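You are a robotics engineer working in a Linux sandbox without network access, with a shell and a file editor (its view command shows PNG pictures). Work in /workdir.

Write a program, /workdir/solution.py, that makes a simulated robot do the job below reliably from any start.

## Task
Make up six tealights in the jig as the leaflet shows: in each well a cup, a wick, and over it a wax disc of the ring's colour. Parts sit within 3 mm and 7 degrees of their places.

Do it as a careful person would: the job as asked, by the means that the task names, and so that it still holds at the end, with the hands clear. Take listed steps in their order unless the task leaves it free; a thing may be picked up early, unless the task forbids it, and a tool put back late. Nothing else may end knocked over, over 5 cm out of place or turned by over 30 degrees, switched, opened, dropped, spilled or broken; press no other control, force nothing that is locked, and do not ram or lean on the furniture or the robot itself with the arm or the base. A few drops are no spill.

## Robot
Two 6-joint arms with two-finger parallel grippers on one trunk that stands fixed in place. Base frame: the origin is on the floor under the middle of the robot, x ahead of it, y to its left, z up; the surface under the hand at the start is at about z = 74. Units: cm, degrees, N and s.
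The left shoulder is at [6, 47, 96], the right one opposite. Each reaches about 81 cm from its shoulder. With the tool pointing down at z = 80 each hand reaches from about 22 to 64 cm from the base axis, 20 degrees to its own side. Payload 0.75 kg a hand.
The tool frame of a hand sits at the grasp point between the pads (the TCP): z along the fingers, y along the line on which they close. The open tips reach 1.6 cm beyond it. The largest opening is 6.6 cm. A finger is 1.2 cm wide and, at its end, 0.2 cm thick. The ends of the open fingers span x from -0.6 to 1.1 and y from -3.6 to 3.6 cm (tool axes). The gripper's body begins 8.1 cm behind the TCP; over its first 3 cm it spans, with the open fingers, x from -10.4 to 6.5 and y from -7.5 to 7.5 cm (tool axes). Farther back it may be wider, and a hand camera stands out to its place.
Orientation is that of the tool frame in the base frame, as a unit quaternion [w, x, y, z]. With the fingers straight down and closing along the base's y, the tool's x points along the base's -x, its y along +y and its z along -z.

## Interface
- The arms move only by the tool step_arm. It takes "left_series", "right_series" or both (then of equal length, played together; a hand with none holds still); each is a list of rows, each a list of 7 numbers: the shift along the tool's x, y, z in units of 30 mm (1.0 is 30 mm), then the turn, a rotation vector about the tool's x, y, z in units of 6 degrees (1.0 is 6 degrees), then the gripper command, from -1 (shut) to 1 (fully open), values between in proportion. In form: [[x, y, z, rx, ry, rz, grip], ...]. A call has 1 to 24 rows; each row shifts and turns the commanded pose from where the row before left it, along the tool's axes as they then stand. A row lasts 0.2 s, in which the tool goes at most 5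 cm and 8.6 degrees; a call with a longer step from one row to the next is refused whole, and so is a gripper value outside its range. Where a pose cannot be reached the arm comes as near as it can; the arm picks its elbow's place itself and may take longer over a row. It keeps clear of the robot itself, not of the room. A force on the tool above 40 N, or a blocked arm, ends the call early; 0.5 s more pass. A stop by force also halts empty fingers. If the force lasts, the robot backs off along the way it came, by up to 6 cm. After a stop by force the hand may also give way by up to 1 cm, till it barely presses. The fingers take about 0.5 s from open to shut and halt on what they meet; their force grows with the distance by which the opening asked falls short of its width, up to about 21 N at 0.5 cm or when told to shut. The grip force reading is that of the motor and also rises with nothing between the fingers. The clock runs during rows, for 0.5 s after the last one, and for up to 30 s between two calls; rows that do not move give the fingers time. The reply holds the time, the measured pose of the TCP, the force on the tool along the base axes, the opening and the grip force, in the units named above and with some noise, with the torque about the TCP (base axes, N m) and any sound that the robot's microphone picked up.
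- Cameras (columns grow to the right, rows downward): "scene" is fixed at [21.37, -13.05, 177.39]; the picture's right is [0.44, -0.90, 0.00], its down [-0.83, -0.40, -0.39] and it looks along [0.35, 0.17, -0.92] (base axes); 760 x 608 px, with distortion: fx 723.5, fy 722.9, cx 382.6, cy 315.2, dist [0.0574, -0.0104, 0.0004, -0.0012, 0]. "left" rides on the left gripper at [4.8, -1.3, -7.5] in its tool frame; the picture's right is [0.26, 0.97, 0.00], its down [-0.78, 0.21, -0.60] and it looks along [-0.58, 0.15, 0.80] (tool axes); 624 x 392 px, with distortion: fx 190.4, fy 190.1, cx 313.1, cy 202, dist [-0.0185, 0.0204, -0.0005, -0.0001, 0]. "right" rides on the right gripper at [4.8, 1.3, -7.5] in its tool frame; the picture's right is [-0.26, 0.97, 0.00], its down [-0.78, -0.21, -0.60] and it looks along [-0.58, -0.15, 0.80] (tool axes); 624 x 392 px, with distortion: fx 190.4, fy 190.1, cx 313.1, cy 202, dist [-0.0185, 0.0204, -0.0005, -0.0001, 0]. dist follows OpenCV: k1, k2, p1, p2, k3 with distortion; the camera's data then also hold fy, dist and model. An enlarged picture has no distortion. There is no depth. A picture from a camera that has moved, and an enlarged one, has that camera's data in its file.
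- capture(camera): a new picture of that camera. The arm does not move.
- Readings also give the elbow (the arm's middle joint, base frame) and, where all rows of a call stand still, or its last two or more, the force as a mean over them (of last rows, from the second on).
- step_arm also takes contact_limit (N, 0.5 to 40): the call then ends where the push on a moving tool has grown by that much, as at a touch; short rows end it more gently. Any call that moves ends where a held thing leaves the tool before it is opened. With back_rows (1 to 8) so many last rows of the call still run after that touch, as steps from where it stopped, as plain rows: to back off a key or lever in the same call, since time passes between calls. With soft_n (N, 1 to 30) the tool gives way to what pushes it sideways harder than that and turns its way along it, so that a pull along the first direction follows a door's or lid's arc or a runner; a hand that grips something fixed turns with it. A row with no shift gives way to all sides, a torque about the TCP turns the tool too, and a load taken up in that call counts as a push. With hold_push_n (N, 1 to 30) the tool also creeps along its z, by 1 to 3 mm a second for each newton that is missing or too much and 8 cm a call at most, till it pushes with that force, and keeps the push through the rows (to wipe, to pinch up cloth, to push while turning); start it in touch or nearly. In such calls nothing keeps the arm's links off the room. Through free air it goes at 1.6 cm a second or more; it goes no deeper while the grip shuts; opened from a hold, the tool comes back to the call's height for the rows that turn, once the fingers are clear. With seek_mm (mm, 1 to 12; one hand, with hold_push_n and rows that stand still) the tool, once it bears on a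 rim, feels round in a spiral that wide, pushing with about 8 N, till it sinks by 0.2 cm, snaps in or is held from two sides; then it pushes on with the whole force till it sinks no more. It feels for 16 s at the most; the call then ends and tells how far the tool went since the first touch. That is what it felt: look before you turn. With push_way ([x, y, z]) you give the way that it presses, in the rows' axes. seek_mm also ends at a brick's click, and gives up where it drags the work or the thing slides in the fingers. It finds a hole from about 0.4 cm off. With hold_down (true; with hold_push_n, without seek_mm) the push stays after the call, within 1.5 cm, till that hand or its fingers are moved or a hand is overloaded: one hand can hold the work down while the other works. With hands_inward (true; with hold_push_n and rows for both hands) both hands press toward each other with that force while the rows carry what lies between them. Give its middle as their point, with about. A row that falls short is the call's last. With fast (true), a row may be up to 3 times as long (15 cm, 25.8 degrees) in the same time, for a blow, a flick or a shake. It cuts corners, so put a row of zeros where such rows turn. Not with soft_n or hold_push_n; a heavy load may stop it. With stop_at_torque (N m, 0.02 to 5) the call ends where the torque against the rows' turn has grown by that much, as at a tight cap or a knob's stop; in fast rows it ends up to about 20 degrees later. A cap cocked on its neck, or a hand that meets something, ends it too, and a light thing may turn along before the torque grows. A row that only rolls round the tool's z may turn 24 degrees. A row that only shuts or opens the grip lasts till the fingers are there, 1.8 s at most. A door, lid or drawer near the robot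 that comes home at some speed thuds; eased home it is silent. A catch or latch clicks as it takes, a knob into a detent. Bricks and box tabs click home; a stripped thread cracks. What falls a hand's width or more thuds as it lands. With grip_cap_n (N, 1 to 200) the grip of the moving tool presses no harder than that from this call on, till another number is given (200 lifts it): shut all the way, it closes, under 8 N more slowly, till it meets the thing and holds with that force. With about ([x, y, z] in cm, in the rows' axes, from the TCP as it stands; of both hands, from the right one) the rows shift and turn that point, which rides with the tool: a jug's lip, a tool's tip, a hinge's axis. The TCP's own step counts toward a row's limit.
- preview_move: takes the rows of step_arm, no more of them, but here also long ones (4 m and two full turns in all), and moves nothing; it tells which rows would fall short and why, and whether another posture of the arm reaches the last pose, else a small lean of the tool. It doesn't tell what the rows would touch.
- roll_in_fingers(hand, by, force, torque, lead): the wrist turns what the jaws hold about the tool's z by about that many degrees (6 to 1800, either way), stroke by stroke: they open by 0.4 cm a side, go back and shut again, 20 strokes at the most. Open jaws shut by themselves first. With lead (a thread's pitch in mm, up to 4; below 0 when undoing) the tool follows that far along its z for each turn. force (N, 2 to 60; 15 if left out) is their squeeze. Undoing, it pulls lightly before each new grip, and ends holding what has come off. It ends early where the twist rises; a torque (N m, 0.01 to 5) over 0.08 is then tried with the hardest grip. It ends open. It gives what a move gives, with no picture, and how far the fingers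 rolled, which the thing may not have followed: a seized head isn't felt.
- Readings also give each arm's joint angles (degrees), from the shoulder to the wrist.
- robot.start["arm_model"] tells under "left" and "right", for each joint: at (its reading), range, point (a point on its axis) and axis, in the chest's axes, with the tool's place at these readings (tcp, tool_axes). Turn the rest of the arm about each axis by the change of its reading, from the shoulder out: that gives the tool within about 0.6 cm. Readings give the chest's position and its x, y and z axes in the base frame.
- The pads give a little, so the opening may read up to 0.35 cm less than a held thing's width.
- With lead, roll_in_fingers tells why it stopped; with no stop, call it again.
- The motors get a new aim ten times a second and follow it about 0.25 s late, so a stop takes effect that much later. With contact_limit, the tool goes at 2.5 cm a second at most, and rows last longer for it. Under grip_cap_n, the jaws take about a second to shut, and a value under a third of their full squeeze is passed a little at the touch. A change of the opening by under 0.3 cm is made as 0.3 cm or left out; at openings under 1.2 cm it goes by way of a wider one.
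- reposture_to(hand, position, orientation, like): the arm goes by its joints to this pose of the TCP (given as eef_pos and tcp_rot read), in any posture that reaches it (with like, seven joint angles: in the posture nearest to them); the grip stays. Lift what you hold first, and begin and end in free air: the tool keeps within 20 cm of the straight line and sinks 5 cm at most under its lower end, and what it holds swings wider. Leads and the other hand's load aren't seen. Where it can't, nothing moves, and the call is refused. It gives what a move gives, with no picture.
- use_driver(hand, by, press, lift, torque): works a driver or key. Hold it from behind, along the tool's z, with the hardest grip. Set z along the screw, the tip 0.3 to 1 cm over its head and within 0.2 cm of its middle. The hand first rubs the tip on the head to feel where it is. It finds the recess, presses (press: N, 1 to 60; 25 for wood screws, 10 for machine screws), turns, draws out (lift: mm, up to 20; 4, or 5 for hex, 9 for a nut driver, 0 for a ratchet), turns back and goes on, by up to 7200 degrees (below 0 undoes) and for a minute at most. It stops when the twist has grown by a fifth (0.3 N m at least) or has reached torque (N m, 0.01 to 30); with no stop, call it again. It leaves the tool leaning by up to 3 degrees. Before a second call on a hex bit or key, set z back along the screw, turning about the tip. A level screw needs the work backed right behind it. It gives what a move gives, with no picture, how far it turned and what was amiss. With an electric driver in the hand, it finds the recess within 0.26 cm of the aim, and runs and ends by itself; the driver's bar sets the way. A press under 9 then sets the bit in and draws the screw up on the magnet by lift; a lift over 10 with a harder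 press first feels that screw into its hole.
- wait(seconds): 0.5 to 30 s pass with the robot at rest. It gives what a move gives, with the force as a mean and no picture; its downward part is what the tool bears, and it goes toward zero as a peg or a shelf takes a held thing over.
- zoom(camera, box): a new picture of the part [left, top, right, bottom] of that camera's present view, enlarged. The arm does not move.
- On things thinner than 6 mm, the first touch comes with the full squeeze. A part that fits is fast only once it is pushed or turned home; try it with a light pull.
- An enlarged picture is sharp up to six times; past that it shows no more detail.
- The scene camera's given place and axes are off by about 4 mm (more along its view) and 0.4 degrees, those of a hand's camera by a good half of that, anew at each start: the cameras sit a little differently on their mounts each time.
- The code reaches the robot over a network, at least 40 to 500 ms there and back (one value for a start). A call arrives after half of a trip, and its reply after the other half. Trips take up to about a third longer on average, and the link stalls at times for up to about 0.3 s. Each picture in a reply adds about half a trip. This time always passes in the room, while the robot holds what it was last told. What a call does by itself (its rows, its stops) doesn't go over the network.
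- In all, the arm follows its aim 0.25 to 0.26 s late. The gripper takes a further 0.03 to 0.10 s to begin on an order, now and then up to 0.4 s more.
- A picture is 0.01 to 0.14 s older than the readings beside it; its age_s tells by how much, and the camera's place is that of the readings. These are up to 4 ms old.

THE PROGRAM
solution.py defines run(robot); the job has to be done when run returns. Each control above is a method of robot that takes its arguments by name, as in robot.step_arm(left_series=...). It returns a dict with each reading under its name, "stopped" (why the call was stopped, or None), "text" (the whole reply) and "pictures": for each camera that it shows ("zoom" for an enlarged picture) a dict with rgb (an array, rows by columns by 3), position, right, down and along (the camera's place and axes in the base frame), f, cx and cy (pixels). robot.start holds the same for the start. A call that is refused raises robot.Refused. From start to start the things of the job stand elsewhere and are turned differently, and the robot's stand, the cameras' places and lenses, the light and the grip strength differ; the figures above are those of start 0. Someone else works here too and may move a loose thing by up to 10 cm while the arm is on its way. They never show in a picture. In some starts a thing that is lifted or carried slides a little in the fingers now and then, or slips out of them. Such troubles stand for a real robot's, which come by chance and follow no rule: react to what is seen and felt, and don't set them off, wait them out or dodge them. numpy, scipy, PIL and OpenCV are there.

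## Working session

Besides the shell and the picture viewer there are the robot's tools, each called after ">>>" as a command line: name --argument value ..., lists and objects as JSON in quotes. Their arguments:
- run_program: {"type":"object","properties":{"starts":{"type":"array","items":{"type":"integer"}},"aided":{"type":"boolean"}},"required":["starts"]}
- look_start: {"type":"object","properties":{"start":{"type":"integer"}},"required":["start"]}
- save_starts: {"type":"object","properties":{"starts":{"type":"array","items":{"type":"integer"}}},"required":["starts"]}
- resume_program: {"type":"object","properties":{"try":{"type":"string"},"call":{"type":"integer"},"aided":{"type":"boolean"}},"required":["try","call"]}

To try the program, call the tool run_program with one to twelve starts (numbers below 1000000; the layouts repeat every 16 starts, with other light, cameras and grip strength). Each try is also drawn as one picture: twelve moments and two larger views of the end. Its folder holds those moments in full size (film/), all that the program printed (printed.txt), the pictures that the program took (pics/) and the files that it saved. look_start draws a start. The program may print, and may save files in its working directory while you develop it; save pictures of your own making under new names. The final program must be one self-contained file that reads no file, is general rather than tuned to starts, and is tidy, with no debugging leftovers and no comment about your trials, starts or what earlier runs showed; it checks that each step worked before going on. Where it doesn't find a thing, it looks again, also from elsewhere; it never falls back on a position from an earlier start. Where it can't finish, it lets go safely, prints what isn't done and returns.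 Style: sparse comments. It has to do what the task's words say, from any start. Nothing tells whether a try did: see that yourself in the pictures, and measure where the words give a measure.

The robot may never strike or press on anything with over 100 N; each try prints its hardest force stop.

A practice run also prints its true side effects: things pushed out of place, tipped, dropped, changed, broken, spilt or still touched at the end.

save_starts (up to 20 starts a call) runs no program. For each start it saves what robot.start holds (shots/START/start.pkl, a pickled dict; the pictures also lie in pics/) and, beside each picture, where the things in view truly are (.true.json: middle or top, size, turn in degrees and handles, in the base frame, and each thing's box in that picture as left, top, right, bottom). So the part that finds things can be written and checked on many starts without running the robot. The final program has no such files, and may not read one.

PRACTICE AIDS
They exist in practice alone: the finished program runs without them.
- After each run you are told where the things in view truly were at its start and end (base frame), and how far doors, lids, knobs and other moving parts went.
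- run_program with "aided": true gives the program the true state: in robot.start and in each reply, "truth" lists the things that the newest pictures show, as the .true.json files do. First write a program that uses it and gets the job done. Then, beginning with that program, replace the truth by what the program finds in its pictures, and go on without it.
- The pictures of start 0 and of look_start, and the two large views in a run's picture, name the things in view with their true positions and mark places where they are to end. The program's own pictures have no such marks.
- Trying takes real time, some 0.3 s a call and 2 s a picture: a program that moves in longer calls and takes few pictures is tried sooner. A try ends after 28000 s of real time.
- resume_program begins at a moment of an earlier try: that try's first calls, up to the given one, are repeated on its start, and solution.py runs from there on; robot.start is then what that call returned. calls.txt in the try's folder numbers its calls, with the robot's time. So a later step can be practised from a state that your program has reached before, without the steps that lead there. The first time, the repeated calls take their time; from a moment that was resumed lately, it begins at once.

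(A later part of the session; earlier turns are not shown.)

```bash
cd /workdir; cat dev/p1_geom.py dev/p2_arm.py dev/p4_parts.py
```

```text
"""Make up six tealights in the jig: cups, then wicks, then wax discs. Lengths are in cm."""
from dataclasses import dataclass, replace
from itertools import product

import cv2
import numpy as np
from scipy.optimize import least_squares
from scipy.spatial.transform import Rotation

UP = np.array([0.0, 0.0, 1.0])
TABLE = 74.0
TOOL_DOWN = np.diag([-1.0, 1.0, -1.0])
rad, deg, norm = np.radians, np.degrees, np.linalg.norm


# ---------------------------------------------------------------- geometry

def unit(v):
    v = np.asarray(v, float)
    return v / np.maximum(norm(v, axis=-1, keepdims=True), 1e-9)


def dot(a, b):
    return (a * b).sum(-1)


def turn(v):
    v = np.asarray(v, float)
    return Rotation.from_rotvec(v.reshape(-1, 3)).as_matrix().reshape(v.shape + (3,))


def about(axis, angle):
    return turn(np.asarray(angle, float)[..., None] * np.eye(3)[axis])


def rotvec(R):
    return Rotation.from_matrix(R).as_rotvec()


def angle_between(a, b):
    return deg(np.arccos(np.clip(dot(unit(a), unit(b)), -1, 1)))


def wrap(a):
    return (a + np.pi) % (2 * np.pi) - np.pi


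def heading(a):
    a = np.asarray(a, float)
    return np.stack([np.cos(a), np.sin(a), 0 * a], -1)


def swing(a, b):
    """The shortest rotation that takes direction a to direction b."""
    return turn(unit(np.cross(a, b)) * rad(angle_between(a, b))[..., None])


def basis(n):
    u = unit(np.cross(n, [0.6, 0.48, 0.64]))
    return u, np.cross(n, u)


class Chain:
    """Waist, shoulder, elbow, forearm roll, wrist pitch and tool roll of one arm."""
    TRUNK = np.array([13.4, 80.9])  # x and z of its upper front edge
    BALLS = np.array([[x, side * y, z, radius] for side in (-1, 1) for x, y, z, radius in (
        (0, 2, -1.1, 7.5), (-0.4, 2.6, -7.7, 9.7), (-10.9, 2.4, -11.8, 4.8), (0.7, 1, -19.5, 7.2))])

    def __init__(self, model, chest):
        point = np.array(model['point']) + chest
        self.shoulder = point[1]
        self.upper = norm(point[3] - point[1])
        self.fore = norm(point[5] - point[3])
        self.hand = norm(np.array(model['tcp']) + chest - point[5])
        rise = np.arcsin((point[3, 2] - point[1, 2]) / self.upper)
        self.lowest = rise + rad(model['at'][1] - model['range'][1][1])

    def links(self, q):
        waist = about(2, q[..., 0])
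        elbow = self.shoulder + self.upper * (waist @ about(1, -q[..., 1]))[..., 0]
        fore = waist @ about(1, -q[..., 1] - q[..., 2])
        wrist = elbow + self.fore * fore[..., 0]
        rolled = fore @ about(0, q[..., 3])
        R = rolled @ about(1, q[..., 4] + np.pi / 2) @ about(2, q[..., 5])
        axes = [waist[..., 2], -waist[..., 1], -waist[..., 1], fore[..., 0], rolled[..., 1], R[..., 2]]
        return elbow, wrist, wrist + self.hand * R[..., 2], R, axes

    def pose(self, q):
        return self.links(q)[2:4]

    def levers(self, q, behind):
        """How a point so far behind the TCP moves with each joint."""
        elbow, wrist, tcp, R, axes = self.links(q)
        pivots = [self.shoulder, self.shoulder, elbow, wrist, wrist, wrist]
        return np.stack([np.cross(a, tcp - behind * R[..., 2] - o) for a, o in zip(axes, pivots)], -1)

    def joints(self, p, R):
        w = p - self.hand * R[..., 2] - self.shoulder
        a, b = self.upper, self.fore
        span = np.minimum(norm(w, axis=-1), a + b - 1e-6)
        q0 = np.arctan2(w[..., 1], w[..., 0])
        q1 = np.arcsin(w[..., 2] / norm(w, axis=-1)) + np.arccos(
            np.clip((a * a + span ** 2 - b * b) / (2 * a * span), -1, 1))
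        q2 = -np.arccos(np.clip((span ** 2 - a * a - b * b) / (2 * a * b), -1, 1))
        M = np.swapaxes(about(2, q0) @ about(1, -q1 - q2), -1, -2) @ R
        q3 = np.arctan2(M[..., 1, 2], -M[..., 2, 2])
        q4 = np.arccos(np.clip(M[..., 0, 2], -1, 1))
        q5 = np.arctan2(M[..., 0, 1], -M[..., 0, 0])
        return np.stack([q0, q1, q2, q3, q4, q5], -1)

    def clearance(self, q):
        """How far the balls round the hand that the robot keeps off its trunk are from it."""
        p, R = self.pose(q)
        beyond = (p[..., None, :] + self.BALLS[:, :3] @ np.swapaxes(R, -1, -2))[..., ::2] - self.TRUNK
        return (norm(np.maximum(beyond, 0), axis=-1) - self.BALLS[:, 3]).min(-1)

    def margin(self, q):
        """About the degrees left before a joint limit, full stretch, the wrist's singularity or the trunk."""
        d = deg(q)
        return np.min([d[..., 1] - deg(self.lowest), (-d[..., 2] - 22) / 2, (d[..., 2] + 160) / 2,
                       (115 - abs(d[..., 3])) / 2, (d[..., 4] - 14) / 2, 124 - d[..., 4],
                       165 - abs(d[..., 5]), 3 * self.clearance(q) - 3], axis=0)

    def station(self, bearing, radius, height, roll=0):
        """The joint angles with the tool pointing down at this place about the shoulder."""
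        p = self.shoulder * [1, 1, 0] + radius * heading(rad(bearing)) + height * UP
        return self.joints(p, about(2, rad(bearing)) @ TOOL_DOWN @ about(2, rad(roll)))


# ---------------------------------------------------------------- arms

# Cross-sections of a finger in the tool frame, from its tip back.
FINGER = np.array([[[x, y, z] for x in xs for y in ys] for z, xs, ys in (
    (1.6, (-0.6, 0.75), (0, 0.25)), (-4, (-1.7, 1.9), (0.2, 2.8)), (-7, (-2.3, 3), (0.3, 3)))])
OPEN = 6.6


def past_fingers(view, p, R, width):
    for side, piece in product((-1, 1), (FINGER[:2], FINGER[1:])):
        view = view.without(p + (piece.reshape(-1, 3) + [0, width / 2, 0]) * [1, side, 1] @ R.T, 0.06)
    return replace(view, tool=(p, R))


class Stopped(Exception):
    """A move ended early."""


class Arm:
    """One arm, with a fitted model of where its hand truly is and of the friction in its joints."""

    PRIOR = np.r_[rad([2.5] * 6 + [0.1, 2, 2, 2, 2, 0.1]), [0.5] * 3, rad([0.3] * 3), [0.2] * 3, rad([0.3] * 3)]
    LAG = rad([[-0.17, -0.74, -0.1, -0.13, -0.3, -0.15], [0.17, 0.16, 0.56, 0.13, 0.15, 0.15]])
    LAG_PER_CM = rad([[0, 0.021, 0, 0.08, 0.04, 0], [0, 0.051, 0, 0.08, 0.04, 0]])

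    def __init__(self, robot, side):
        self.robot, self.side, self.outward = robot, side, 1 if side == 'left' else -1
        self.chain = Chain(robot.start['arm_model'][side], np.round(robot.start['chest position'], 1))
        self.fault, self.sightings = np.zeros(24), []
        self.extra_lag, self.way = np.zeros((2, 6)), np.zeros(6, int)
        self.read(robot.start)
        self.lose_step()
        self.opening, self.lens = OPEN, robot.start['pictures'][side]
        p, R = self.chain.pose(self.q)
        self.mount = R.T @ (self.lens['position'] - p), R.T @ camera_axes(self.lens)
        self.sight = past_fingers(View.of(self.lens, *self.mount), np.zeros(3), np.eye(3), OPEN)

    def read(self, reply):
        R = Rotation.from_quat(np.roll(reply[self.side + '_tcp_rot'], -1)).as_matrix()
        self.q = self.chain.joints(np.array(reply[self.side + '_eef_pos']), R)
        self.width, self.posture = reply[self.side + '_width'], list(reply[self.side + '_joint angles'])
        return reply

    def pose(self, q=None, fault=None):
        """The true pose of the tool: joint offsets, sag under the hand's weight and a shift of the base."""
        q, x = self.q if q is None else q, self.fault if fault is None else fault
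        p, R = self.chain.pose(q + x[:6] - x[6:12] * self.chain.levers(q, 13)[..., 2, :] / 30)
        base = turn(x[15:18])
        return (p - self.chain.shoulder) @ base.T + self.chain.shoulder + x[12:15], base @ R

    def camera(self, q=None, fault=None):
        x = self.fault if fault is None else fault
        p, R = self.pose(q, x)
        return p + R @ (self.mount[0] + x[18:21]), R @ turn(x[21:24]) @ self.mount[1]

    def solve(self, p, R):
        """The readings at which the tool truly has this pose."""
        q = goal = self.chain.joints(p, R)
        for _ in range(4):
            q = q + wrap(goal - self.chain.joints(*self.pose(q)))
        return q

    def reaches(self, points, R):
        return self.chain.margin(self.solve(points, np.tile(R, (len(points), 1, 1)))) > -2

    def within_reach(self, p, R):
        """The point, drawn toward the shoulder as far as it takes to reach it."""
        points = p + np.arange(20)[:, None] * unit((self.chain.shoulder - p) * [1, 1, 0])
        return points[np.argmax(self.reaches(points, R))]

    def calibrate(self):
        q, position, axes = (np.array(column) for column in zip(*self.sightings))

        def misfit(x):
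            p, R = self.camera(q, x)
            spin = rotvec(R @ np.swapaxes(axes, 1, 2))
            shift = p - position + np.cross(spin, 12 * axes[..., 2])
            return np.r_[shift.ravel() / 0.03, spin.ravel() / rad(0.08), x / self.PRIOR]

        self.fault = least_squares(misfit, self.fault, x_scale=self.PRIOR, loss='soft_l1', f_scale=2).x

    def look(self, points=None):
        """A hand-camera picture, enlarged on the given points."""
        box = frame(self.lens, *self.camera(), points)
        picture = self.robot.zoom(camera=self.side, box=box)['pictures']['zoom']
        R = camera_axes(picture) @ self.mount[1].T
        self.q = self.chain.joints(picture['position'] - R @ self.mount[0], R)
        return past_fingers(View.of(picture, *self.camera()), *self.pose(), self.width)

    def lag(self, q):
        """How far each joint trails its command, going down and going up."""
        return self.LAG + self.LAG_PER_CM * self.chain.levers(q, 13)[2] + self.extra_lag

    def lose_step(self):
        self.aim, self.command, self.sent, self.in_step = self.q, self.q, self.chain.pose(self.q), False

    def sync(self):
        """Make the robot's commanded pose equal to the one kept here. Only for free air."""
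        command = self.q + self.lag(self.q).mean(0)
        p, R = self.chain.pose(command)
        orientation = np.roll(Rotation.from_matrix(R).as_quat(), 1)
        try:
            self.read(self.robot.reposture_to(hand=self.side, position=p.tolist(), orientation=orientation.tolist(),
                                              like=self.posture))
        except self.robot.Refused:
            return
        self.aim, self.command, self.sent, self.in_step = self.q, command, (p, R), True

    def send(self, commands, **options):
        rows, (p, R) = [], self.sent
        for command in commands:
            there, turned = self.chain.pose(command)
            angle = max(norm(rotvec(R.T @ turned)), *abs(command - self.command))
            count = int(max(norm(there - p) / 4.6, deg(angle) / 8)) + 1
            for there, turned in zip(*self.chain.pose(np.linspace(self.command, command, count + 1)[1:])):
                shift, spin = np.round(R.T @ (there - p), 2), np.round(deg(rotvec(R.T @ turned)), 2)
                rows.append([*shift / 3, *spin / 6, self.opening / 3.3 - 1])
                p, R = p + R @ shift, R @ turn(rad(spin))
            self.command, self.sent = command, (p, R)
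        for batch in np.array_split(np.array(rows), (len(rows) + 23) // 24):
            reply = self.read(self.robot.step_arm(**{self.side + '_series': batch.tolist()}, **options))
            if reply['stopped'] or 'out of reach' in reply['text']:
                self.lose_step()
                raise Stopped(reply['stopped'] or f'the {self.side} hand fell short')

    def follow(self, path, learn=True, **options):
        """Run through joint readings, leading each moving joint by its friction."""
        commands, start = [], self.q
        for q in path:
            moving, lag = abs(q - self.aim) > 1e-5, self.lag(q)
            self.way = np.where(moving, q > self.aim, self.way)
            lead = np.where(moving, lag[self.way, range(6)], lag.mean(0))
            if not commands:
                commands.append(self.aim + 0.7 * lead + 0.3 * lag.mean(0))
            commands.append(q + lead)
            self.aim = q
        self.send(commands + commands[-1:], **options)
        if learn:
            moved = moving & ((self.q - start) * (2 * self.way - 1) > rad(0.5))
            self.extra_lag[self.way, range(6)] += 0.25 * moved * np.clip(self.aim - self.q, -0.008, 0.008)

    def move(self, points, R, step=2.0, **options):
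        """Go straight to each point in turn."""
        path, (p0, R0) = [], self.pose(self.aim)
        for p in np.reshape(points, (-1, 3)):
            spin = rotvec(R @ R0.T)
            share = eased(max(norm(p - p0) / step, deg(norm(spin)) / (2.5 * step)))
            path.extend(self.solve(p0 + share * (p - p0), turn(share * spin) @ R0))
            p0, R0 = p, R
        self.follow(path, **options)

    def raised(self, q, height):
        """The joint angles with the shoulder lifted till the TCP is at least that high."""
        for _ in range(2):
            lift = np.maximum(height - self.pose(q)[0][..., 2], 0) / self.chain.levers(q, 0)[..., 2, 1]
            q = q + lift[..., None] * np.eye(6)[1]
        return q

    def sweep(self, stops, step=3.5):
        """Turn the joints evenly from stop to stop, without letting the tool dip."""
        if not self.in_step:
            self.sync()
        path, start = [], self.aim
        for stop in stops:
            p, R = self.pose(np.linspace(start, stop, 20))
            length = norm(np.diff(p, axis=0), axis=1).sum()
            spin = deg(norm(rotvec(R[1:] @ np.swapaxes(R[:-1], 1, 2)), axis=1)).sum()
            share = eased(max(length / step, spin / (2 * step)))
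            q = self.raised(start + share * (stop - start), p[0, 2] + share[:, 0] * (p[-1, 2] - p[0, 2]))
            path.extend(self.raised(q, self.pose(q)[0][:, 2] + 2 * np.maximum(0.3 - self.chain.clearance(q), 0)))
            start = stop
        self.follow(path)

    def travel(self, p, R, height=84.0):
        """Rise to the height, swing round and come down on the pose."""
        ends = self.aim, self.solve(p, R)
        self.sweep([self.raised(q, height) for q in ends if self.pose(q)[0][2] < height - 0.3] + [ends[1]])

    def settle(self, p, sideways, upward, tries, point=np.zeros(3), keep_pressing=False):
        """Nudge the joints till a point of the tool is at p. The shoulder sticks badly on its way up."""
        tolerance, push = np.array([sideways, sideways, upward]), np.zeros((2, 6))
        masks = [np.r_[mask, 0] for mask in np.ndindex(2, 2, 2, 2, 2) if 0 < sum(mask) < 4]
        for attempt in range(tries + 1):
            tcp, R = self.pose()
            miss, self.aim = (p - tcp - R @ point) / tolerance, self.q
            last = attempt == tries or max(norm(miss[:2]), abs(miss[2])) < 1
            if attempt == tries and norm(miss * tolerance) > 0.15 and not keep_pressing:
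                self.send([self.q + self.lag(self.q).mean(0)])
            if norm(miss * tolerance) > (1.5 if not last else 0.6 if keep_pressing else 0.2 + norm(tolerance)):
                raise Stopped(f'the {self.side} hand is held up')
            if last:
                return
            J = self.chain.levers(self.q, -point[2]) / tolerance[:, None]
            steps = [np.clip(mask * np.linalg.lstsq(J * mask, miss, rcond=None)[0], -0.035, 0.035) for mask in masks]
            step = min(steps, key=lambda s: norm(J @ s - miss) + 0.25 * np.count_nonzero(s) + 1.5 * (s[1] > 0)
                       + 0.5 * deg(norm(s)))
            way, lag, self.aim = (step > 0).astype(int), self.lag(self.q), self.q + step
            self.send([self.aim + np.where(step, (lag + push)[way, range(6)], lag.mean(0))] * 2)
            short = (step != 0) * (self.aim - self.q)
            push[way, range(6)] += 0.6 * short + rad(0.04) * np.sign(step) * (short * step > 0.7 * step ** 2)
            push = np.clip(push, -0.012, 0.012)

    def fingers(self, opening, force=200):
        self.opening = opening
        self.send([self.command] * 2, grip_cap_n=force)

    def park(self):
        self.travel(*self.pose(self.chain.station(-self.outward * 66, 22, 98)), 88)
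        self.sync()

    def come_round(self):
        """From far out to the side, fold in close to the base before swinging past the furniture there."""
        if self.outward * self.q[0] > rad(45):
            for bearing, radius, roll in ((90, 35, -90), (90, 11, -90), (0, 11, -90), (-20, 27, 0)):
                self.sweep([self.chain.station(self.outward * bearing, radius, 107, self.outward * roll)], 2.5)


def eased(count):
    """Shares of a way for about so many rows, slower at both ends."""
    t = np.linspace(0, 1, int(count * 1.25) + 3)[1:, None]
    return t - 0.6 * np.sin(2 * np.pi * t) / (2 * np.pi)


# ---------------------------------------------------------------- parts

@dataclass(eq=False)
class Shape:
    """A turned part. Its pose is the middle of its underside and the direction of its axis."""
    name: str
    radius: float
    height: float
    circles: tuple
    pinch: float  # how far from its axis the fingers meet
    seat: float  # its height over the floor of a well
    drop: float  # the most that it may fall into its seat

    def outline(self, p, R, view, in_cup=False):
        """Points and tangents of the edges that the view can show; a shiny cup swallows all but stem and hole."""
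        axis, eye = R[:, 2], view.position - p
        sunk = in_cup and axis[2] > 0.96
        front = unit(eye - (eye @ axis) * axis)
        side, above, away = np.cross(axis, front), eye @ axis, eye @ front
        points, tangents = [], []
        for radius, height, kind in self.circles:
            angle = np.linspace(0, 2 * np.pi, int(16 + 22 * radius), endpoint=False)[:, None]
            out = np.cos(angle) * front + np.sin(angle) * side
            point, facing = radius * out + height * axis, np.cos(angle[:, 0]) * away > radius
            mouth = point + (eye - point) * (self.height - height) / max(above - height, 1e-3)
            seen = {'top': facing | (above > height), 'bottom': facing | (above < height),
                    'on top': above > height + 0.2 * away, 'beneath': above < height - 0.2 * away,
                    'inside': norm(mouth - self.height * axis, axis=1) < self.radius - 0.1,
                    'plate': facing | (abs(above) > 0.25 * away)}[kind]
            seen = seen & np.full(len(point), kind == 'on top' or not sunk)
            points.append(point[seen])
            tangents.append(np.cross(axis, out)[seen])
        radius, low = (STEM, 0.45) if self is WICK else (self.radius, 0.1)
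        if away > 1.5 * radius and not (sunk and self is DISC):
            count = int(8 * (self.height - low) * away / norm(eye)) + 1
            heights = np.linspace(low, self.height - 0.1, count + 2)[1:-1, None]
            for sign in (-1, 1):
                out = radius / away * front + sign * np.sqrt(1 - (radius / away) ** 2) * side
                points.append(radius * out + heights * axis)
                tangents.append(np.tile(axis, (count, 1)))
        if self is WICK:
            onward = unit(np.cross(side, eye - self.height * axis))
            onward *= np.sign(onward @ axis + 1e-9)
            angle = np.linspace([-1], [1], 4 + int(8 * away / norm(eye)))
            points.append((self.height - STEM) * axis + STEM * (np.cos(angle) * onward + np.sin(angle) * side))
            tangents.append(np.cos(angle) * side - np.sin(angle) * onward)
        points, tangents = p + np.vstack(points), np.vstack(tangents)
        seen = view.shows(points)
        return points[seen], tangents[seen], None


STEM = 0.115
# A cup would be crushed by a grip across it, so it is taken by its wall.
CUP = Shape('cup', 1.84, 1.5,
            ((1.84, 1.5, 'top'), (1.81, 0.03, 'bottom'), (1.77, 0.1, 'inside'), (0.88, 0.15, 'inside')),
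            pinch=1.8, seat=0, drop=0.35)
WICK = Shape('wick', 0.735, 3.4, ((0.735, 0.05, 'plate'),), pinch=0, seat=0.1, drop=0.25)
DISC = Shape('disc', 1.7, 1.2, ((1.7, 1.2, 'top'), (1.7, 0, 'bottom'), (0.22, 1.2, 'on top'),
                                (1.06, 0, 'beneath'), (0.22, 0.44, 'beneath')),
             pinch=0, seat=0.2, drop=1.1)
SHAPES = CUP, WICK, DISC


@dataclass(eq=False)
class Part:
    shape: Shape
    p: np.ndarray
    R: np.ndarray
    score: float = 0.0
    colour: str = ''
    in_cup: bool = False

    @property
    def axis(self):
        return self.R[:, 2]

    @property
    def middle(self):
        return self.p + self.axis * self.shape.height / 2

    @property
    def tilt(self):
        return angle_between(self.axis, UP)

    def outline(self, p, R, view):
        return self.shape.outline(p, R, view, self.in_cup)

    def surface(self):
        """Points on the part's outside."""
        shape, out = self.shape, heading(np.arange(48) * np.pi / 24) @ self.R.T
        rings = {WICK: [(0, h) for h in np.linspace(0, WICK.height, 18)], CUP: [(CUP.radius, CUP.height)],
                 DISC: [(r, DISC.height) for r in np.linspace(DISC.radius, 0.3, 4)]}[shape]
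        return self.p + np.vstack([r * out + h * self.axis for r, h in [(shape.radius, 0)] + rings])

    def flipped(self):
        return replace(self, p=self.p + self.shape.height * self.axis, R=upright(-self.axis))

    def carried(self, p, R):
        """The part moved from a thing's own frame into the base frame."""
        return replace(self, p=p + R @ self.p, R=R @ self.R)

    def relative(self, p, R):
        return self.carried(-R.T @ p, R.T)


def cone(*rings):
    """Directions given as rings of (tilt, count)."""
    return np.vstack([np.sin(rad(tilt)) * heading(np.arange(count) * 2 * np.pi / count) + np.cos(rad(tilt)) * UP
                      for tilt, count in rings])


USUAL = {CUP: cone((0, 1), (24, 8)), DISC: cone((0, 1), (26, 8)), WICK: cone((0, 1), (42, 16), (101, 36))}
RESTING = {CUP: cone((0, 1), (90, 24)), DISC: cone((0, 1), (90, 24), (180, 1)), WICK: cone((0, 1), (101, 36))}
LEANING = {CUP: cone((22, 12), (55, 12)), DISC: cone((25, 12), (55, 12)),
           WICK: cone(*((tilt, int(34 * np.sin(rad(tilt)))) for tilt in (12, 24, 35, 46, 57, 68, 79, 90, 112, 124)))}


def upright(axis):
    """A frame with this z axis and a level y axis."""
    side = unit(np.cross(UP, axis + [1e-4, 0, 0]))
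    return np.stack([np.cross(side, axis), side, axis], -1)


def likeness(shape, axes, view, centre, reach, in_cup):
    """A patch of the view, and for each axis and pixel of it how well a part with its middle there fits."""
    patch, size = view.patch(centre, reach + 0.2, 11), 29
    field = cv2.GaussianBlur(np.dstack([patch.grain()] + [patch.ridges(7)] * (shape is WICK)), (0, 0), 0.8)
    whole, maps = replace(patch, free=np.ones_like(patch.free)), []

    def cells(points):
        return tuple(np.clip(np.round(patch.project(points) - patch.centre).astype(int) + size, 0, 2 * size).T[::-1])

    for axis in axes:
        foot = centre - axis * shape.height / 2
        points, tangents, _ = shape.outline(foot, upright(axis), whole, in_cup)
        template = np.zeros((2 * size + 1, 2 * size + 1, field.shape[2]), np.float32)
        np.add.at(template[..., :2], cells(points), patch.expected_grain(points, tangents) / (len(points) + 10))
        if shape is WICK:
            onward = np.linspace(0.35, 1, 8)[:, None] * unit(axis - (axis @ patch.axes[:, 2]) * patch.axes[:, 2])
            np.add.at(template[..., 2], cells(foot + np.linspace(0.8, 3.2, 20)[:, None] * axis), 0.025)
            np.add.at(template[..., 2], cells(np.vstack([foot - onward, foot + WICK.height * axis + onward])), -0.03)
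        maps.append(cv2.matchTemplate(field, template, cv2.TM_CCORR))
    return replace(patch, centre=patch.centre - size), np.array(maps)


def match(shape, axes, views, centre, reach, count, in_cup=False):
    """The poses within reach of the centre whose outlines best follow the edges. Only a second view gives depth."""
    (patch, scores), *others = [likeness(shape, axes, view, centre, reach + 2.6, in_cup) for view in views]
    rays = np.indices(scores.shape[1:])[::-1].transpose(1, 2, 0) - patch.centre
    rays = np.dstack([rays / patch.f, np.ones(scores.shape[1:])]) @ patch.axes.T
    depths = norm(centre - patch.position) + (np.linspace(-2, 2, 17) if others else np.zeros(1))
    middles, scores = patch.position + depths[:, None, None, None] * rays, scores[:, None]
    for other, maps in others:
        u, v = np.clip(np.round(other.project(middles)).astype(int), 0, maps.shape[1] - 1).transpose(3, 0, 1, 2)
        scores = scores + maps[:, v, u]
    depth, scores, found = scores.argmax(1), scores.max(1) / len(views), []
    for _ in range(count):
        k, v, u = best = np.unravel_index(scores.argmax(), scores.shape)
        foot = middles[depth[best], v, u] - axes[k] * shape.height / 2
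        found.append(Part(shape, foot, upright(axes[k]), scores[best], in_cup=in_cup))
        near, alike = (6, 17) if reach < 3 else (12, 181)
        scores[angle_between(axes, axes[k]) < alike, max(v - near, 0):v + near + 1, max(u - near, 0):u + near + 1] = -1
    return found


def agreement(part, views):
    """How well the edges in the views run along the part's outline, from 0 to 1."""
    values = []
    for view in views:
        patch = view.patch(part.middle, 2.6, min(20, view.f / norm(part.middle - view.position)))
        points, tangents, _ = part.outline(part.p, part.R, patch)
        pixels = tuple(np.round(patch.project(points)[:, ::-1]).astype(int).T)
        values.append(dot(cv2.GaussianBlur(patch.grain(), (0, 0), 0.7)[pixels], patch.expected_grain(points, tangents)))
    values = np.concatenate(values)
    return float(values.sum() / (len(values) + 4 * len(views)))


def refine(part, views, spans=(0.3, 0.18, 0.1, 0.06), stiffness=(4, 4, 4, 10, 10, 10)):
    p, R, _ = align(part.outline, part.p, part.R, views, spans, stiffness)
    part = replace(part, p=p, R=R)
    return replace(part, score=agreement(part, views))


def face(part, view):
    """Log colours over the end of a cup or disc that is turned to the camera."""
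    end = part.middle + np.sign(part.axis @ (view.position - part.middle)) * part.axis * part.shape.height / 2
    points = end + np.linspace(0.55, 1.35, 4)[:, None, None] * (heading(np.arange(16) * np.pi / 8) @ part.R.T)
    return np.log(view.colour(points) + 5)[view.shows(points)]


def colour_name(redness):
    return 'red' if redness > 0.22 else 'green' if redness < -0.14 else 'cream'


def stem_shows(wick, view, on_mat):
    """Whether a pale yellow line runs along the wick and ends at its tip, unlike a mat's brown edge or a scratch."""
    side = np.cross(wick.axis, unit(view.position - wick.middle))
    points = wick.p + np.r_[np.linspace(1, 3.2, 12), 3.6, 3.72, 3.85, 4.2, 4.6][:, None, None] * wick.axis
    points = points + np.array([[-0.3], [0.3], [-0.06], [0], [0.06]]) * unit(side)
    colours, seen = np.log(view.colour(points) + 5), view.shows(points[:, 3])
    red, yellow = colours[..., 0], colours[..., 0] - colours[..., 2]
    brighter, yellower = (x[:, 2:].max(1, keepdims=True) - x[:, :2] for x in (red, yellow))
    if wick.tilt < 10:
        return norm(side) < 0.3 or np.mean(((yellower.max(1) > 0.06) | (brighter.max(1) > 0.6))[:12] & seen[:12]) > 0.3
    stem = seen & (brighter.min(1) > (0.55 if on_mat else -0.04)) & (yellower.min(1) > 0.02) & (yellower.max(1) < 0.3)
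    stem &= on_mat | (yellower.min(1) > 0.07)
    return stem[:12].sum() > max(0.45 * seen[:12].sum(), 2) and (wick.tilt < 60 or stem[12:].sum() < 2)


def ends_show(wick, view):
    """From 0 to 1, how well the foot stands out on both sides and the stem's colour stops at the tip."""
    def differ(a, b):
        step = np.log(view.colour(a) + 5).mean(1) - np.log(view.colour(b) + 5).mean(1)
        change = 0.4 * abs(step.mean(-1)) + np.ptp(step, axis=-1)
        return np.where(view.shows(a).all(1) & view.shows(b).all(1), np.clip(change / 0.12 - 0.25, 0, 1), 0.5)

    sight = unit(view.position - wick.middle)
    side, short = unit(np.cross(wick.axis, sight)), np.array([[-0.06], [0], [0.06]])
    across = np.array([[[-1]], [[1]]]) * side
    foot = differ(*(wick.p + 0.04 * wick.axis + (radius + short) * across for radius in (0.55, 0.95))).min()
    stem, tip = (wick.p + (height + short[None]) * wick.axis for height in (2.4, 3.22))
    beyond = wick.p + WICK.height * wick.axis + (0.25 + short[None]) * np.cross(sight, side)
    return (foot + min(1 - differ(stem, tip)[0], differ(stem, beyond)[0])) / 2


def plausible(part, view, on_mat):
    """Whether the colours fit: wax is even, a cup is uneven and grey."""
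    if part.shape is WICK:
        return stem_shows(part, view, on_mat)
    colours = face(part, view)
    if len(colours) < 16:
        return False
    spread = np.subtract(*np.percentile(colours[:, 1], (88, 12)))
    if part.shape is DISC:
        return spread < (0.08 if view.tool is None else 0.25)
    bright = np.exp(np.percentile(colours[:, 1], 70)) > 0.45 * np.percentile(view.image[::8, ::8, 1], 90)
    return bright and spread > 0.08 and np.ptp(np.median(colours, 0)) < 0.3


def distinct(parts):
    """The best of each cluster of sightings."""
    kept = []
    for part in sorted(parts, key=lambda part: 0.08 * (part.tilt > 10) - part.score):
        if all(norm((part.middle - other.middle)[:2]) > 1.9 for other in kept):
            kept.append(part)
    return kept
```

```bash
cd /workdir; cat dev/p6_job.py; sed -n 1,215p dev/p5_plan.py
```

```text
# ---------------------------------------------------------------- the job

class Lost(Exception):
    """A thing is not where it was expected, or cannot be handled there."""


class Bench:
    """What is known of the work place, and the ways of looking at it."""
    HOVER = TABLE + 7.2

    def __init__(self, robot):
        self.arms, self.busy = [Arm(robot, side) for side in ('left', 'right')], None
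        self.scene, self.jig, self.table = Scene(robot), Jig(), None
        self.loose, self.doubted, self.colours, self.searched_in_vain = [], [], [], []
        self.stacks, self.latest = [{} for _ in Jig.WELLS], None

    @property
    def placed(self):
        return [part.carried(self.jig.p, self.jig.R) for stack in self.stacks for part in stack.values()]

    def use(self, arm):
        if self.busy not in (None, arm):
            self.busy.park()
        self.busy = arm

    def nearest_arm(self, p):
        return min(self.arms, key=lambda arm: norm(p - arm.chain.shoulder))

    def lookout(self, arm, target, height):
        """The handiest pose at that height over the target in which the tool points at it, or as near it as can be."""
        for shortfall in range(0, 20, 2):
            aim = target + shortfall * unit((arm.chain.shoulder - target) * [1, 1, 0])
            R = leans(arm, aim)
            p = aim + R[..., 2] * height / R[:, 2:, 2]
            cost = strain(arm, p, R) + 10 * np.maximum(1 - self.table.room(p, R, [OPEN]), 0)
            if cost.min() < 20:
                return p[cost.argmin()], R[cost.argmin()]
        raise Lost('a place is out of reach')

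    def fit_jig(self, view, p, R, extra=(), **options):
        for part in [part.carried(p, R) for stack in self.stacks for part in stack.values()] + list(extra):
            view = view.without(part.surface(), 0.1)
        return self.jig.fit([view], p, R, **options)

    def find_jig(self):
        """Find the jig with the scene camera, which the first sight of it also sets level."""
        self.use(None)
        middle, first = np.array([46, 0, TABLE]), self.jig.p is None
        view = self.scene.look(cube(middle, np.array([28, 30, 0])))
        p, R, _ = self.jig.search(view, middle, 22, rad(np.arange(-90, 90, 1.5)) + (0 if first else self.jig.yaw))
        view = self.scene.look(cube(p, np.array([11, 11, 0])))
        p, R, quality = self.fit_jig(view, p, R)
        if quality < 0.25:
            raise Lost('the jig is not in sight')
        if first:
            rings = (p + Jig.WELLS @ R.T)[:, None] + 2.45 * heading(np.arange(24) * np.pi / 12)
            redness = np.median(-np.diff(np.log(view.colour(rings) + 5))[..., 0], 1)
            self.white = np.median(redness)
            self.colours = [colour_name(value - self.white) for value in redness]
            p, R = self.scene.level(p, R, Jig.TOP)
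        self.jig.place(np.r_[p[:2], Jig.TOP], R)

    def sight_jig(self, arm, reach, twist):
        """The jig's pose as the hand camera sees it, and that view."""
        view = arm.look(self.jig.bounds(1 + reach / 2))
        p, R, spans = self.jig.p, self.jig.R, (0.4, 0.25, 0.12, 0.06, 0.04)
        if reach:
            p, R, _ = self.jig.search(view, p, reach, self.jig.yaw + rad(np.arange(-twist, twist + 1)))
            spans = (0.8, 0.6) + spans
        p, R, quality = self.fit_jig(view, p, R, spans=spans)
        return (p, R, view) if quality > 0.3 else None

    def calibrate(self, arm, count):
        """Fit the arm's model to views of the jig from postures that differ widely."""
        self.use(arm)
        self.beware()
        arm.sightings, arm.opening = [], OPEN
        R = (leans(arm, self.jig.p, 36)[:, None] @ about(2, rad([-90, -45, 0, 45, 90]))).reshape(-1, 3, 3)
        p = self.jig.p - 10 * R[..., 2]
        cost = np.where(self.table.room(p, R, [OPEN]) > 3, strain(arm, p, R), np.inf)
        q, k = arm.solve(p, R) * [2, 2, 2, 1, 1, 0.5], cost.argmin()
        novelty = np.where(cost < cost[k] + 0.25 * count, np.inf, 0)
        for _ in range(2 * count):
            arm.travel(p[k], R[k])
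            sight = self.sight_jig(arm, 4 if len(arm.sightings) < 3 else 2, 8)
            if sight:
                place, axes, view = sight
                spin = self.jig.R @ axes.T
                arm.sightings.append((arm.q, self.jig.p + spin @ (view.position - place), spin @ view.axes))
                arm.calibrate()
            if len(arm.sightings) == count:
                return
            novelty = np.minimum(novelty, norm(q - q[k], axis=1))
            k = novelty.argmax()
        raise Lost('the hand camera does not find the jig')

    def sift(self, view, centre, reach, axes):
        """The parts that a view shows near the centre. Upright ones are sought apart: many lines pass for a wick."""
        found = []
        for shape in axes:
            guesses = match(shape, axes[shape][:1], [view], centre, reach, int(0.7 * reach)) \
                + match(shape, axes[shape][1:], [view], centre, reach, int((2.5 if shape is WICK else 1.5) * reach))
            for guess in guesses:
                part = self.table.rest(guess, view.position)
                if guess.score < (0.4 if shape is WICK else 0.15) or not self.table.may_hold(part.p):
                    continue
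                part = self.table.rest(refine(part, [view], stiffness=(4, 4, 400, 30, 30, 30)), view.position)
                if part.score > 0.35 and self.credible(part, view):
                    found.append(self.coloured(part, view))
        return found

    def credible(self, part, view):
        return plausible(part, view, self.table.on_mat(part)) and not self.bare_well(part, view)

    def bare_well(self, part, view):
        """Whether what has the outline of a cup is an empty well, with a floor no brighter than the jig's top."""
        well, out = self.well_under(part), heading(np.arange(32) * np.pi / 16)
        if part.shape is not CUP or well is None:
            return False
        floor = view.colour(self.jig.wells[well] - Jig.DEPTH * UP + np.reshape([0.4, 0.8, 1.2], (3, 1, 1)) * out)
        top = view.colour(self.jig.wells[well] + 3 * out[None])
        return np.percentile(floor[..., 1], 90) + 5 < 1.5 * (np.median(top[..., 1]) + 5)

    def well_under(self, part):
        distance = norm((self.jig.wells - part.middle)[:, :2], axis=1)
        return distance.argmin() if distance.min() < 2.6 else None

    def coloured(self, part, view):
        if part.shape is DISC:
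            return replace(part, colour=colour_name(np.median(-np.diff(face(part, view))[:, 0]) - self.white))
        return part

    def adopt(self, found):
        """Keep the likeliest sightings, as many of each kind as are still to be placed."""
        found = [replace(part, score=part.score - 0.15 * self.doubts(part.middle))
                 for part in found if not self.accounted(part)]
        found = distinct([part for part in found if part.score > 0.22] + self.loose)
        self.loose = [part for shape in SHAPES for part in
                      [part for part in found if part.shape is shape][:len(self.lacking(shape))]]

    def doubts(self, p):
        """How often something has gone wrong at this point."""
        return sum(norm(p - spot) < 1.5 for spot in self.doubted)

    def accounted(self, part):
        """Whether a sighting is only that of something already placed, or of the well itself."""
        well = self.well_under(part)
        if well is None:
            return False
        if part.shape is WICK and part.tilt > 12:
            return part.score < 0.5
        return part.shape in self.stacks[well] or part.score < 0.55 or (
            part.shape is DISC and WICK not in self.stacks[well] and part.middle[2] < Jig.TOP + 0.5)

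    def lacking(self, shape):
        return [well for well, stack in enumerate(self.stacks) if shape not in stack]

    def missing(self, shape):
        """Whether fewer parts of this kind are surely in sight than are still to be placed."""
        return sum(part.shape is shape and part.score > 0.45 for part in self.loose) < len(self.lacking(shape))

    def survey(self):
        """Find the jig and, if any is unaccounted for, the parts."""
        self.find_jig()
        if self.table is None:
            self.table = Table(self.scene.look(cube(np.array([52, 0, TABLE]), np.array([24, 56, 0]))), self.jig)
        if any(map(self.missing, SHAPES)):
            centres = [np.array([x, y, TABLE + 1.5]) for x, y in product((31, 48, 65), np.arange(-42.5, 45, 17))]
            self.adopt([part for centre in centres for part in
                        self.sift(self.scene.look(cube(centre, np.array([11, 11, 1.5]))), centre, 12.5, USUAL)])

    def wanted(self, shape):
        """Each loose part of this kind with each well that it could go into."""
        return [(part, well) for part in self.loose for well in self.lacking(shape)
                if part.shape is shape and part.colour in ('', self.colours[well])]

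    def search(self, shape):
        """Go over the table with the hand cameras, from where a part was last handled, till none is missing."""
        spots = [np.array([x, y, TABLE + 1.5]) for x, y in product(range(24, 75, 10), range(-50, 51, 10))]
        spots = sorted([*self.jig.wells, *filter(self.table.may_hold, spots)], key=lambda p: norm(p - self.latest))
        axes = {shape: np.vstack([RESTING[shape], LEANING[shape]])}
        self.beware()
        for centre in [part.middle for part in self.loose if part.shape is shape and part.score <= 0.45] + spots:
            arm = self.nearest_arm(centre + [0, 15 * np.sign(self.latest[1]), 0])
            self.use(arm)
            arm.opening = OPEN
            arm.travel(*self.lookout(arm, centre, 11), 86)
            found = self.sift(arm.look(cube(centre, np.array([9, 9, 1]))), centre, 7.5, axes)
            self.adopt([part for part in found if part.score - self.table.oddness(part) > 0.5])
            if self.wanted(shape) and not self.missing(shape):
                return
        self.searched_in_vain.append(shape)
        self.table.scope += 6
        raise Lost(f'a {shape.name} is not in sight')

    def identify(self, part, views):
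        """The part's pose as the views show it, near where it was."""
        shape, well, spans = part.shape, self.well_under(part), (0.2, 0.15, 0.1, 0.06)
        in_cup = well is not None and CUP in self.stacks[well] and shape is WICK
        fits = [refine(replace(part, in_cup=in_cup), views, spans)]
        for axes, count, gives in ((RESTING[shape], 3, (1e6, 10)), (LEANING[shape], 6, (10,))):
            guesses = match(shape, axes, views, part.middle, 2.5, count, in_cup)
            if count == 3:
                guesses += [self.table.rest(match(shape, axes, [view], part.middle, 2.5, 1, in_cup)[0], view.position)
                            for view in views]
            guesses += [guess.flipped() for guess in guesses if shape is DISC]
            fits += [refine(guess, views, spans, (4, 4, 4, give, give, 10)) for guess, give in product(guesses, gives)]
        fits = [fit for fit in fits if fit.score > 0.35 and self.table.hover(fit) > -0.5
                and any(self.credible(fit, view) for view in views)]
        if not fits:
            self.doubted.append(part.middle)
            raise Lost(f'no {shape.name} there')
        best = max(fits, key=lambda fit: self.merit(fit, views))
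        return replace(best, colour=part.colour, score=max(best.score, 0.5))

    def merit(self, part, views):
        ends = np.mean([ends_show(part, view) for view in views]) if part.shape is WICK else 1
        return part.score - 0.3 * (1 - ends) - self.table.oddness(part)

    def look_twice(self, arm, part, p, R):
        """Views of a part past the open fingers, from two places to either side of the pose."""
        self.table.beware(self.table.heights(self.loose + self.placed + [part]))
        side = unit(R[:, 1] * [1, 1, 0])
        steps = np.array(list(product(np.arange(-7, 8), (-4, -2.5, -1, 0.5, 2), (0, 2))))
        places, turned = p + steps @ [side, np.cross(UP, side), UP], np.tile(R, (len(steps), 1, 1))
        seen = arm.sight.shows((np.vstack([part.surface()[::3], cube(part.middle, 1.3)]) - places[:, None]) @ R)
        cost = 10 * (1 - seen.mean(1)) + 0.02 * dot(steps, steps) + 0.2 * abs(steps[:, 1] + 1) \
            + 5 * np.maximum(1 - self.table.room(places, turned, [OPEN]), 0) + 100 * ~arm.reaches(places, R)
        cost = cost + cost[:, None] + 0.6 * np.maximum(7 - abs(steps[:, 0] - steps[:, :1]), 0)
        arm.opening, views = OPEN, []
        for place in sorted(places[list(np.unravel_index(cost.argmin(), cost.shape))], key=lambda a: -norm(a - p)):
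            self.go(arm, place, R)
            views.append(arm.look(cube(part.middle, 3.2)))
        return views

    def go(self, arm, p, R):
        """Move on at hovering height, or higher for a long way or a turn."""
        here, turned = arm.pose()
        arm.travel(p, R, self.HOVER + 3 * (norm(here - p) > 10 or norm(rotvec(R @ turned.T)) > 0.3))

    def seat(self, shape, well):
        """The part as it is to sit in the well: a wick or disc goes by the cup."""
        centre = self.stacks[well][CUP].p if CUP in self.stacks[well] else Jig.WELLS[well]
        return Part(shape, np.r_[centre[:2], shape.seat - Jig.DEPTH], np.eye(3)).carried(self.jig.p, self.jig.R)

    def claim(self, part, views):
        """Count the part as placed if the views show it seated in the well under it."""
        shape, well = part.shape, self.well_under(part)
        if well is None or len(self.stacks[well]) != SHAPES.index(shape) or part.colour not in ('', self.colours[well]):
            return False
        seat = replace(self.seat(shape, well), in_cup=shape is not CUP, colour=part.colour)
        if shape is DISC:
            stem = self.stacks[well][WICK].carried(self.jig.p, self.jig.R).p + np.outer([1.35, WICK.height], UP)
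            views = [view.without(stem, 0.13) for view in views]
        stiffness = (4, 4, 1e3 if shape is WICK else 4) + (1e5 if shape is DISC else 10,) * 3
        fit = refine(seat, views, (0.2, 0.12, 0.08, 0.06), stiffness)
        offset = fit.middle - seat.middle
        if fit.score < (0.45 if shape is CUP else 0.25) or all(self.bare_well(fit, view) for view in views):
            return False
        if fit.tilt > 5 or max(norm(offset[:2]), abs(offset[2])) > 0.22:
            return False
        self.stacks[well][shape] = fit.relative(self.jig.p, self.jig.R)
        return True

    def audit(self):
        """Strike out the tealights that the scene camera does not show."""
        self.find_jig()
        view = self.scene.look(self.jig.bounds(1))
        for stack, colour in zip(self.stacks, self.colours):
            if DISC in stack and self.coloured(stack[DISC].carried(self.jig.p, self.jig.R), view).colour != colour:
                del stack[DISC]

    def beware(self, well=None, shift=0.0):
        """Set the obstacles for the hand, but for the wick of that well."""
        placed = [part.carried(self.jig.p, self.jig.R) for k, stack in enumerate(self.stacks)
                  for part in stack.values() if k != well or part.shape is CUP]
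        self.table.beware(self.table.heights(self.loose + placed) + shift)


# ---------------------------------------------------------------- the table

def lattice(*ranges):
    return np.array(list(product(*(np.linspace(a, b, int(abs(b - a) / 1.3) + 1) for a, b in ranges))))


def finger_points():
    share = np.linspace(0, 1, 10)[:, None, None] ** 1.6
    rings = np.concatenate([TIP + share * (FINGER[1] - TIP), np.linspace(FINGER[1], FINGER[2], 3)[1:]])
    between = [rings[:, :2] + share * (rings[:, 2:] - rings[:, :2]) for share in (0, 0.33, 0.67, 1)]
    return np.reshape(between, (-1, 3))


TIP = FINGER[0]
FINGER_POINTS = finger_points()
BODY_POINTS = np.vstack([lattice((-4, 4), (-7.5, 7.5), (-8.1, -8.1)), lattice((-10.4, -4), (-3, 3), (-8.1, -8.1)),
                         lattice((-14, -14), (-3, 3), (-13, -13)), lattice((5, 6.4), (-2.7, 2.7), (-7.2, -7.2))])


class Table:
    """A height map of the table, its two mats and whatever else stands on it."""
    PITCH, CORNER, CELLS = 0.2, np.array([14.0, -62.0]), (380, 620)
    MAT, MAT_TOP = np.array([13.0, 11.0]), TABLE + 0.9

    def __init__(self, view, jig):
        self.jig, self.scope = jig, 15
        self.points = np.dstack([self.CORNER + np.indices(self.CELLS).transpose(1, 2, 0) * self.PITCH,
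                                 np.full(self.CELLS, self.MAT_TOP)])
        x, y = self.points[..., 0], self.points[..., 1]
        photo = cv2.GaussianBlur(view.colour(self.points), (0, 0), 1) + 1
        seen = view.shows(self.points) & (x > 30) & (x < 82) & ~self.inside(jig.p, jig.R, jig.HALF + 2)
        bare = np.median(photo[seen & (x < 38) & (abs(y) < 40)], axis=0)
        dark = np.where(photo.sum(-1) < 0.5 * bare.sum(), 1, -1).astype(np.float32) * seen
        self.floor = np.full(self.CELLS, TABLE)
        for _ in range(2):
            p, R, _ = align(self.mat_outline, *self.find_mat(dark), [view], (0.8, 0.5, 0.3), [1, 1, 1e5, 1e8, 1e8, 1])
            self.floor[self.inside(p, R, self.MAT)], dark[self.inside(p, R, self.MAT)] = self.MAT_TOP, -1
            seen &= ~self.inside(p, R, self.MAT + 1)
        tint = norm(photo / photo.sum(-1, keepdims=True) - bare / bare.sum(), axis=-1)
        other = cv2.morphologyEx(((tint > 0.018) & seen).astype(np.uint8), cv2.MORPH_CLOSE, np.ones((5, 5)))
        other = cv2.morphologyEx(other, cv2.MORPH_OPEN, np.ones((25, 25))) * (x > 38)
        depth = cv2.distanceTransform(other, cv2.DIST_L2, 3) * self.PITCH
        # Behind the mats the leaflet leans back; other large things are taken for trays.
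        self.back = x[self.floor > TABLE].max() + 3.5
        self.fixed = np.maximum.reduce([self.floor, TABLE + 1.7 * (x - self.back),
                                        TABLE + other * (x < self.back) * np.clip(2.2 + 0.6 * depth, 3, 7)])
        self.fixed[x < 18.5] = TABLE + 13  # the robot itself
        self.near = self.far = self.fixed
        self.sure = cv2.erode(self.floor, np.ones((5, 5)))
        self.off_mat = self.distances(self.floor == TABLE)

    def inside(self, p, R, half):
        return (abs((self.points - p) @ R[:, :2]) < half).all(-1)

    def find_mat(self, dark):
        small, best = np.ascontiguousarray(dark[::2, ::2]), (-np.inf,)
        offsets = (np.indices((101, 101)).transpose(1, 2, 0) - 50) * 2 * self.PITCH
        for yaw in rad(np.arange(-90, 90, 3)):
            beyond = (abs(offsets @ about(2, yaw)[:2, :2]) - self.MAT).max(-1)
            score = cv2.filter2D(small, -1, 2.0 * (beyond < 0) - (beyond < 2), borderType=cv2.BORDER_CONSTANT)
            i, j = np.unravel_index(score.argmax(), score.shape)
            best = max(best, (score[i, j], yaw, 2 * i, 2 * j))
        return self.points[best[2:]], about(2, best[1])

    def mat_outline(self, p, R, view):
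        sides, t = heading(np.arange(4) * np.pi / 2)[:, None], np.linspace(-0.95, 0.95, 30)[:, None]
        tangents = np.cross(UP, sides) + 0 * t
        points = p + ((sides + t * tangents) * np.r_[self.MAT, 0]).reshape(-1, 3) @ R.T
        seen = view.shows(points)
        return points[seen], (tangents.reshape(-1, 3) @ R.T)[seen], np.ones(seen.sum())

    def cell(self, points):
        index = np.clip(np.round((points[..., :2] - self.CORNER) / self.PITCH), 0, np.subtract(self.CELLS, 1))
        return tuple(np.moveaxis(index.astype(int), -1, 0))

    def ground(self, points):
        """The height of what a part at these points surely rests on."""
        local = ((points - self.jig.p) @ self.jig.R)[..., :2]
        in_well = norm(local[..., None, :] - Jig.WELLS[:, :2], axis=-1).min(-1) < 2.3
        on_jig = (abs(local) < Jig.HALF - 0.4).all(-1)
        return np.where(on_jig, Jig.TOP - Jig.DEPTH * in_well, self.sure[self.cell(points)])

    def on_mat(self, part):
        return self.sure[self.cell(part.middle)] > TABLE

    def may_hold(self, p):
        """Whether a part can have got to this point."""
        near = self.off_mat[self.cell(p)] < self.scope or norm(p - self.jig.p) < self.scope + 10
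        return near and self.fixed[self.cell(p)] < TABLE + 3.4

    def oddness(self, part):
        """How unlikely it is that a part lies like this: it leans only where the ground has a step."""
        lean = abs(angle_between(RESTING[part.shape], UP) - part.tilt).min()
        propped = np.ptp(self.ground(part.middle + 2.3 * cone((90, 16)))) > 0 and lean > 10
        return 0.2 * max(abs(self.hover(part)) - 0.3, 0) + (0.03 if propped else 0.15) * min(lean / 2, 1)

    def hover(self, part):
        points = part.surface()
        return (points[:, 2] - self.ground(points)).min()

    def rest(self, part, eye):
        """Slide the part along the line of sight till it lies on the ground."""
        ray = unit(part.middle - eye)
        for _ in range(2):
            part = replace(part, p=part.p - ray * self.hover(part) / ray[2])
        return part

    def heights(self, parts, with_jig=True):
        heights = self.fixed.copy()
        if with_jig:
            heights[self.inside(self.jig.p, self.jig.R, Jig.HALF)] = Jig.TOP
        for part in parts:
            points = part.surface()
            np.maximum.at(heights, self.cell(points), points[:, 2])
        return heights

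    def distances(self, free):
        return cv2.distanceTransform(free.astype(np.uint8), cv2.DIST_L2, 5) * self.PITCH

    def gaps(self, heights):
        """Distance from each cell to the nearest thing on the table or to its front edge."""
        return self.distances((heights <= TABLE) & (self.points[..., 0] > 20))

    def beware(self, heights):
        self.near, self.far = cv2.dilate(heights, np.ones((3, 3))) + 0.12, cv2.dilate(heights, np.ones((9, 9))) + 0.5

    def room(self, p, R, openings):
        """How far the hand stays above the heights to beware of, at each of these poses."""
        fingers = np.vstack([(FINGER_POINTS + [0, w / 2, 0]) * [1, side, 1] for w in openings for side in (-1, 1)])
        gaps = []
        for points, heights in ((fingers, self.near), (BODY_POINTS, self.far)):
            points = p[:, None] + points @ np.swapaxes(R, 1, 2)
            gaps.append((points[..., 2] - heights[self.cell(points)]).min(1))
        return np.minimum(*gaps)


# ---------------------------------------------------------------- planning

SQUEEZE = 8  # newtons
SPARE = 1.3  # how much wider than a part the fingers come and go


def strain(arm, p, R):
    """How awkward these tool poses are; infinite where out of reach. A stretched arm holds its aim badly."""
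    cost, tilt = np.full(len(p), np.inf), angle_between(R[..., 2], -UP)
    near = tilt < 66
    near[near] = arm.chain.margin(arm.chain.joints(p[near], R[near])) > -10 if near.any() else False
    if near.any():
        q = arm.solve(p[near] + np.array([[UP * 0], [UP * 4]]), np.stack([R[near]] * 2))
        margin, (_, _, elbow, forearm, _, roll) = arm.chain.margin(q).min(0), q[0].T
        cost[near] = np.where(margin > 0, 3 / (abs(margin) + 1.5) + 0.4 * (forearm ** 2 + roll ** 2)
                              + 0.35 / np.tan(np.clip(-elbow, 0.3, np.pi / 2)) ** 2 + (tilt[near] / 45) ** 2, np.inf)
    return cost


def leans(arm, p, most=54):
    """Tool orientations at this point that lean every way, with the hand camera toward the shoulder."""
    bearing = about(2, arm.chain.joints(p, TOOL_DOWN)[0])
    return bearing @ swing(UP, cone((0.01, 1), *((tilt, 16) for tilt in range(6, most + 1, 6)))) @ TOOL_DOWN


def cup_holds(R, lean):
    outline = np.linspace([FINGER[1, 0], TIP[0], TIP[2]], [TIP[0], TIP[2], FINGER[1, 2]], 80).reshape(-1, 3) @ R.T
    for overlap, side in product((0.5, 0.65, 0.8), (-1, 1)):
        rim = outline[:, 2].min() + overlap
        sunk = outline[outline[:, 2] < rim, 0]
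        if abs(lean) < 61 and np.ptp(sunk) < 2.4:
            p = [-(sunk.min() + sunk.max()) / 2, side * CUP.pinch, CUP.height - rim]
            yield p, (lean / 25) ** 2 + 4 * (0.8 - overlap) + 3 * max(np.ptp(sunk) - 1.9, 0)


def wick_holds(R, lean):
    helpless = 4 * (lean > 85) + 4 * (lean > 95) + 8 * (lean < -70)  # the hand could not stand it up
    for height, (aside, depth) in product((1.1, 1.4, 1.8, 2.3), ((0.1, 0.45), (0.1, 0.3), (0.35, 0.16), (-0.3, 0.16))):
        p = height * UP - R @ [aside, 0, 1.6 - depth]
        foot = (np.linspace([-0.75, 0, 0.1], [0.75, 0, 0.1], 7) - p) @ R
        if not np.any((foot[:, 2] < 1.75) & (abs(foot[:, 0] - 0.15) < 1.25 - 0.22 * foot[:, 2])):
            shallow = 6 * (0.45 - depth) * np.sin(rad(lean)) ** 2 + 5 * abs(aside - 0.15)
            yield p, (lean / 35) ** 2 + 2.3 - height + shallow + helpless


def disc_holds(R, lean):
    slant = min(abs(lean), 180 - abs(lean))
    if slant > 55:
        yield DISC.height / 2 * UP - 1.25 * R[:, 2], (lean / 25) ** 2
        return
    corner = TIP[-1 if R[2, 0] * R[2, 2] > 0 else 0, 0]
    touch = np.sign(corner) * 0.4 * min(slant / 25, 1)
    for level in (0.2, 0.35, 0.5, 0.65):
        overlap = DISC.height - level - abs(corner - touch) * np.sin(rad(slant))
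        if overlap > 0.3:
            height = DISC.height - overlap if abs(lean) < 90 else overlap
            shallow = 10 * max(0.62 - overlap, 0) + 3 * abs(level - 0.5)
            yield height * UP - R @ [touch, 0, 1.6], (lean / 25) ** 2 + shallow


def holds(ways, width):
    """Ways to hold a part: tool poses in its frame, closing along its y, each with its drawback and width."""
    leaning = [(about(1, -rad(lean)) @ TOOL_DOWN, lean) for lean in np.arange(-150, 151, 7.5)]
    return [(p, R, cost, width) for R, lean in leaning for p, cost in ways(R, lean)]


def foot_holds():
    """A lying wick can also be taken across its foot or by the foot's faces, if only to be laid down elsewhere."""
    for aside in (-0.2, 0.1, 0.35):
        for R in about(1, rad(np.arange(90, 271, 7.5))) @ TOOL_DOWN:
            yield -R @ [aside, 0, 1.28], R, 19 + 5 * abs(aside - 0.1), 1.45
        for side, askew in product((-1, 1), (0, 15, 30)):
            R = about(0, side * rad(90 - askew))
            yield [0, 0.55 * side, 0] - R @ [aside, 0, 1.33], R, 20 + 5 * abs(aside - 0.1) + (askew / 15) ** 2, 0.1


HOLDS = {shape: [np.array(column) for column in zip(*rows)] for shape, rows in (
```

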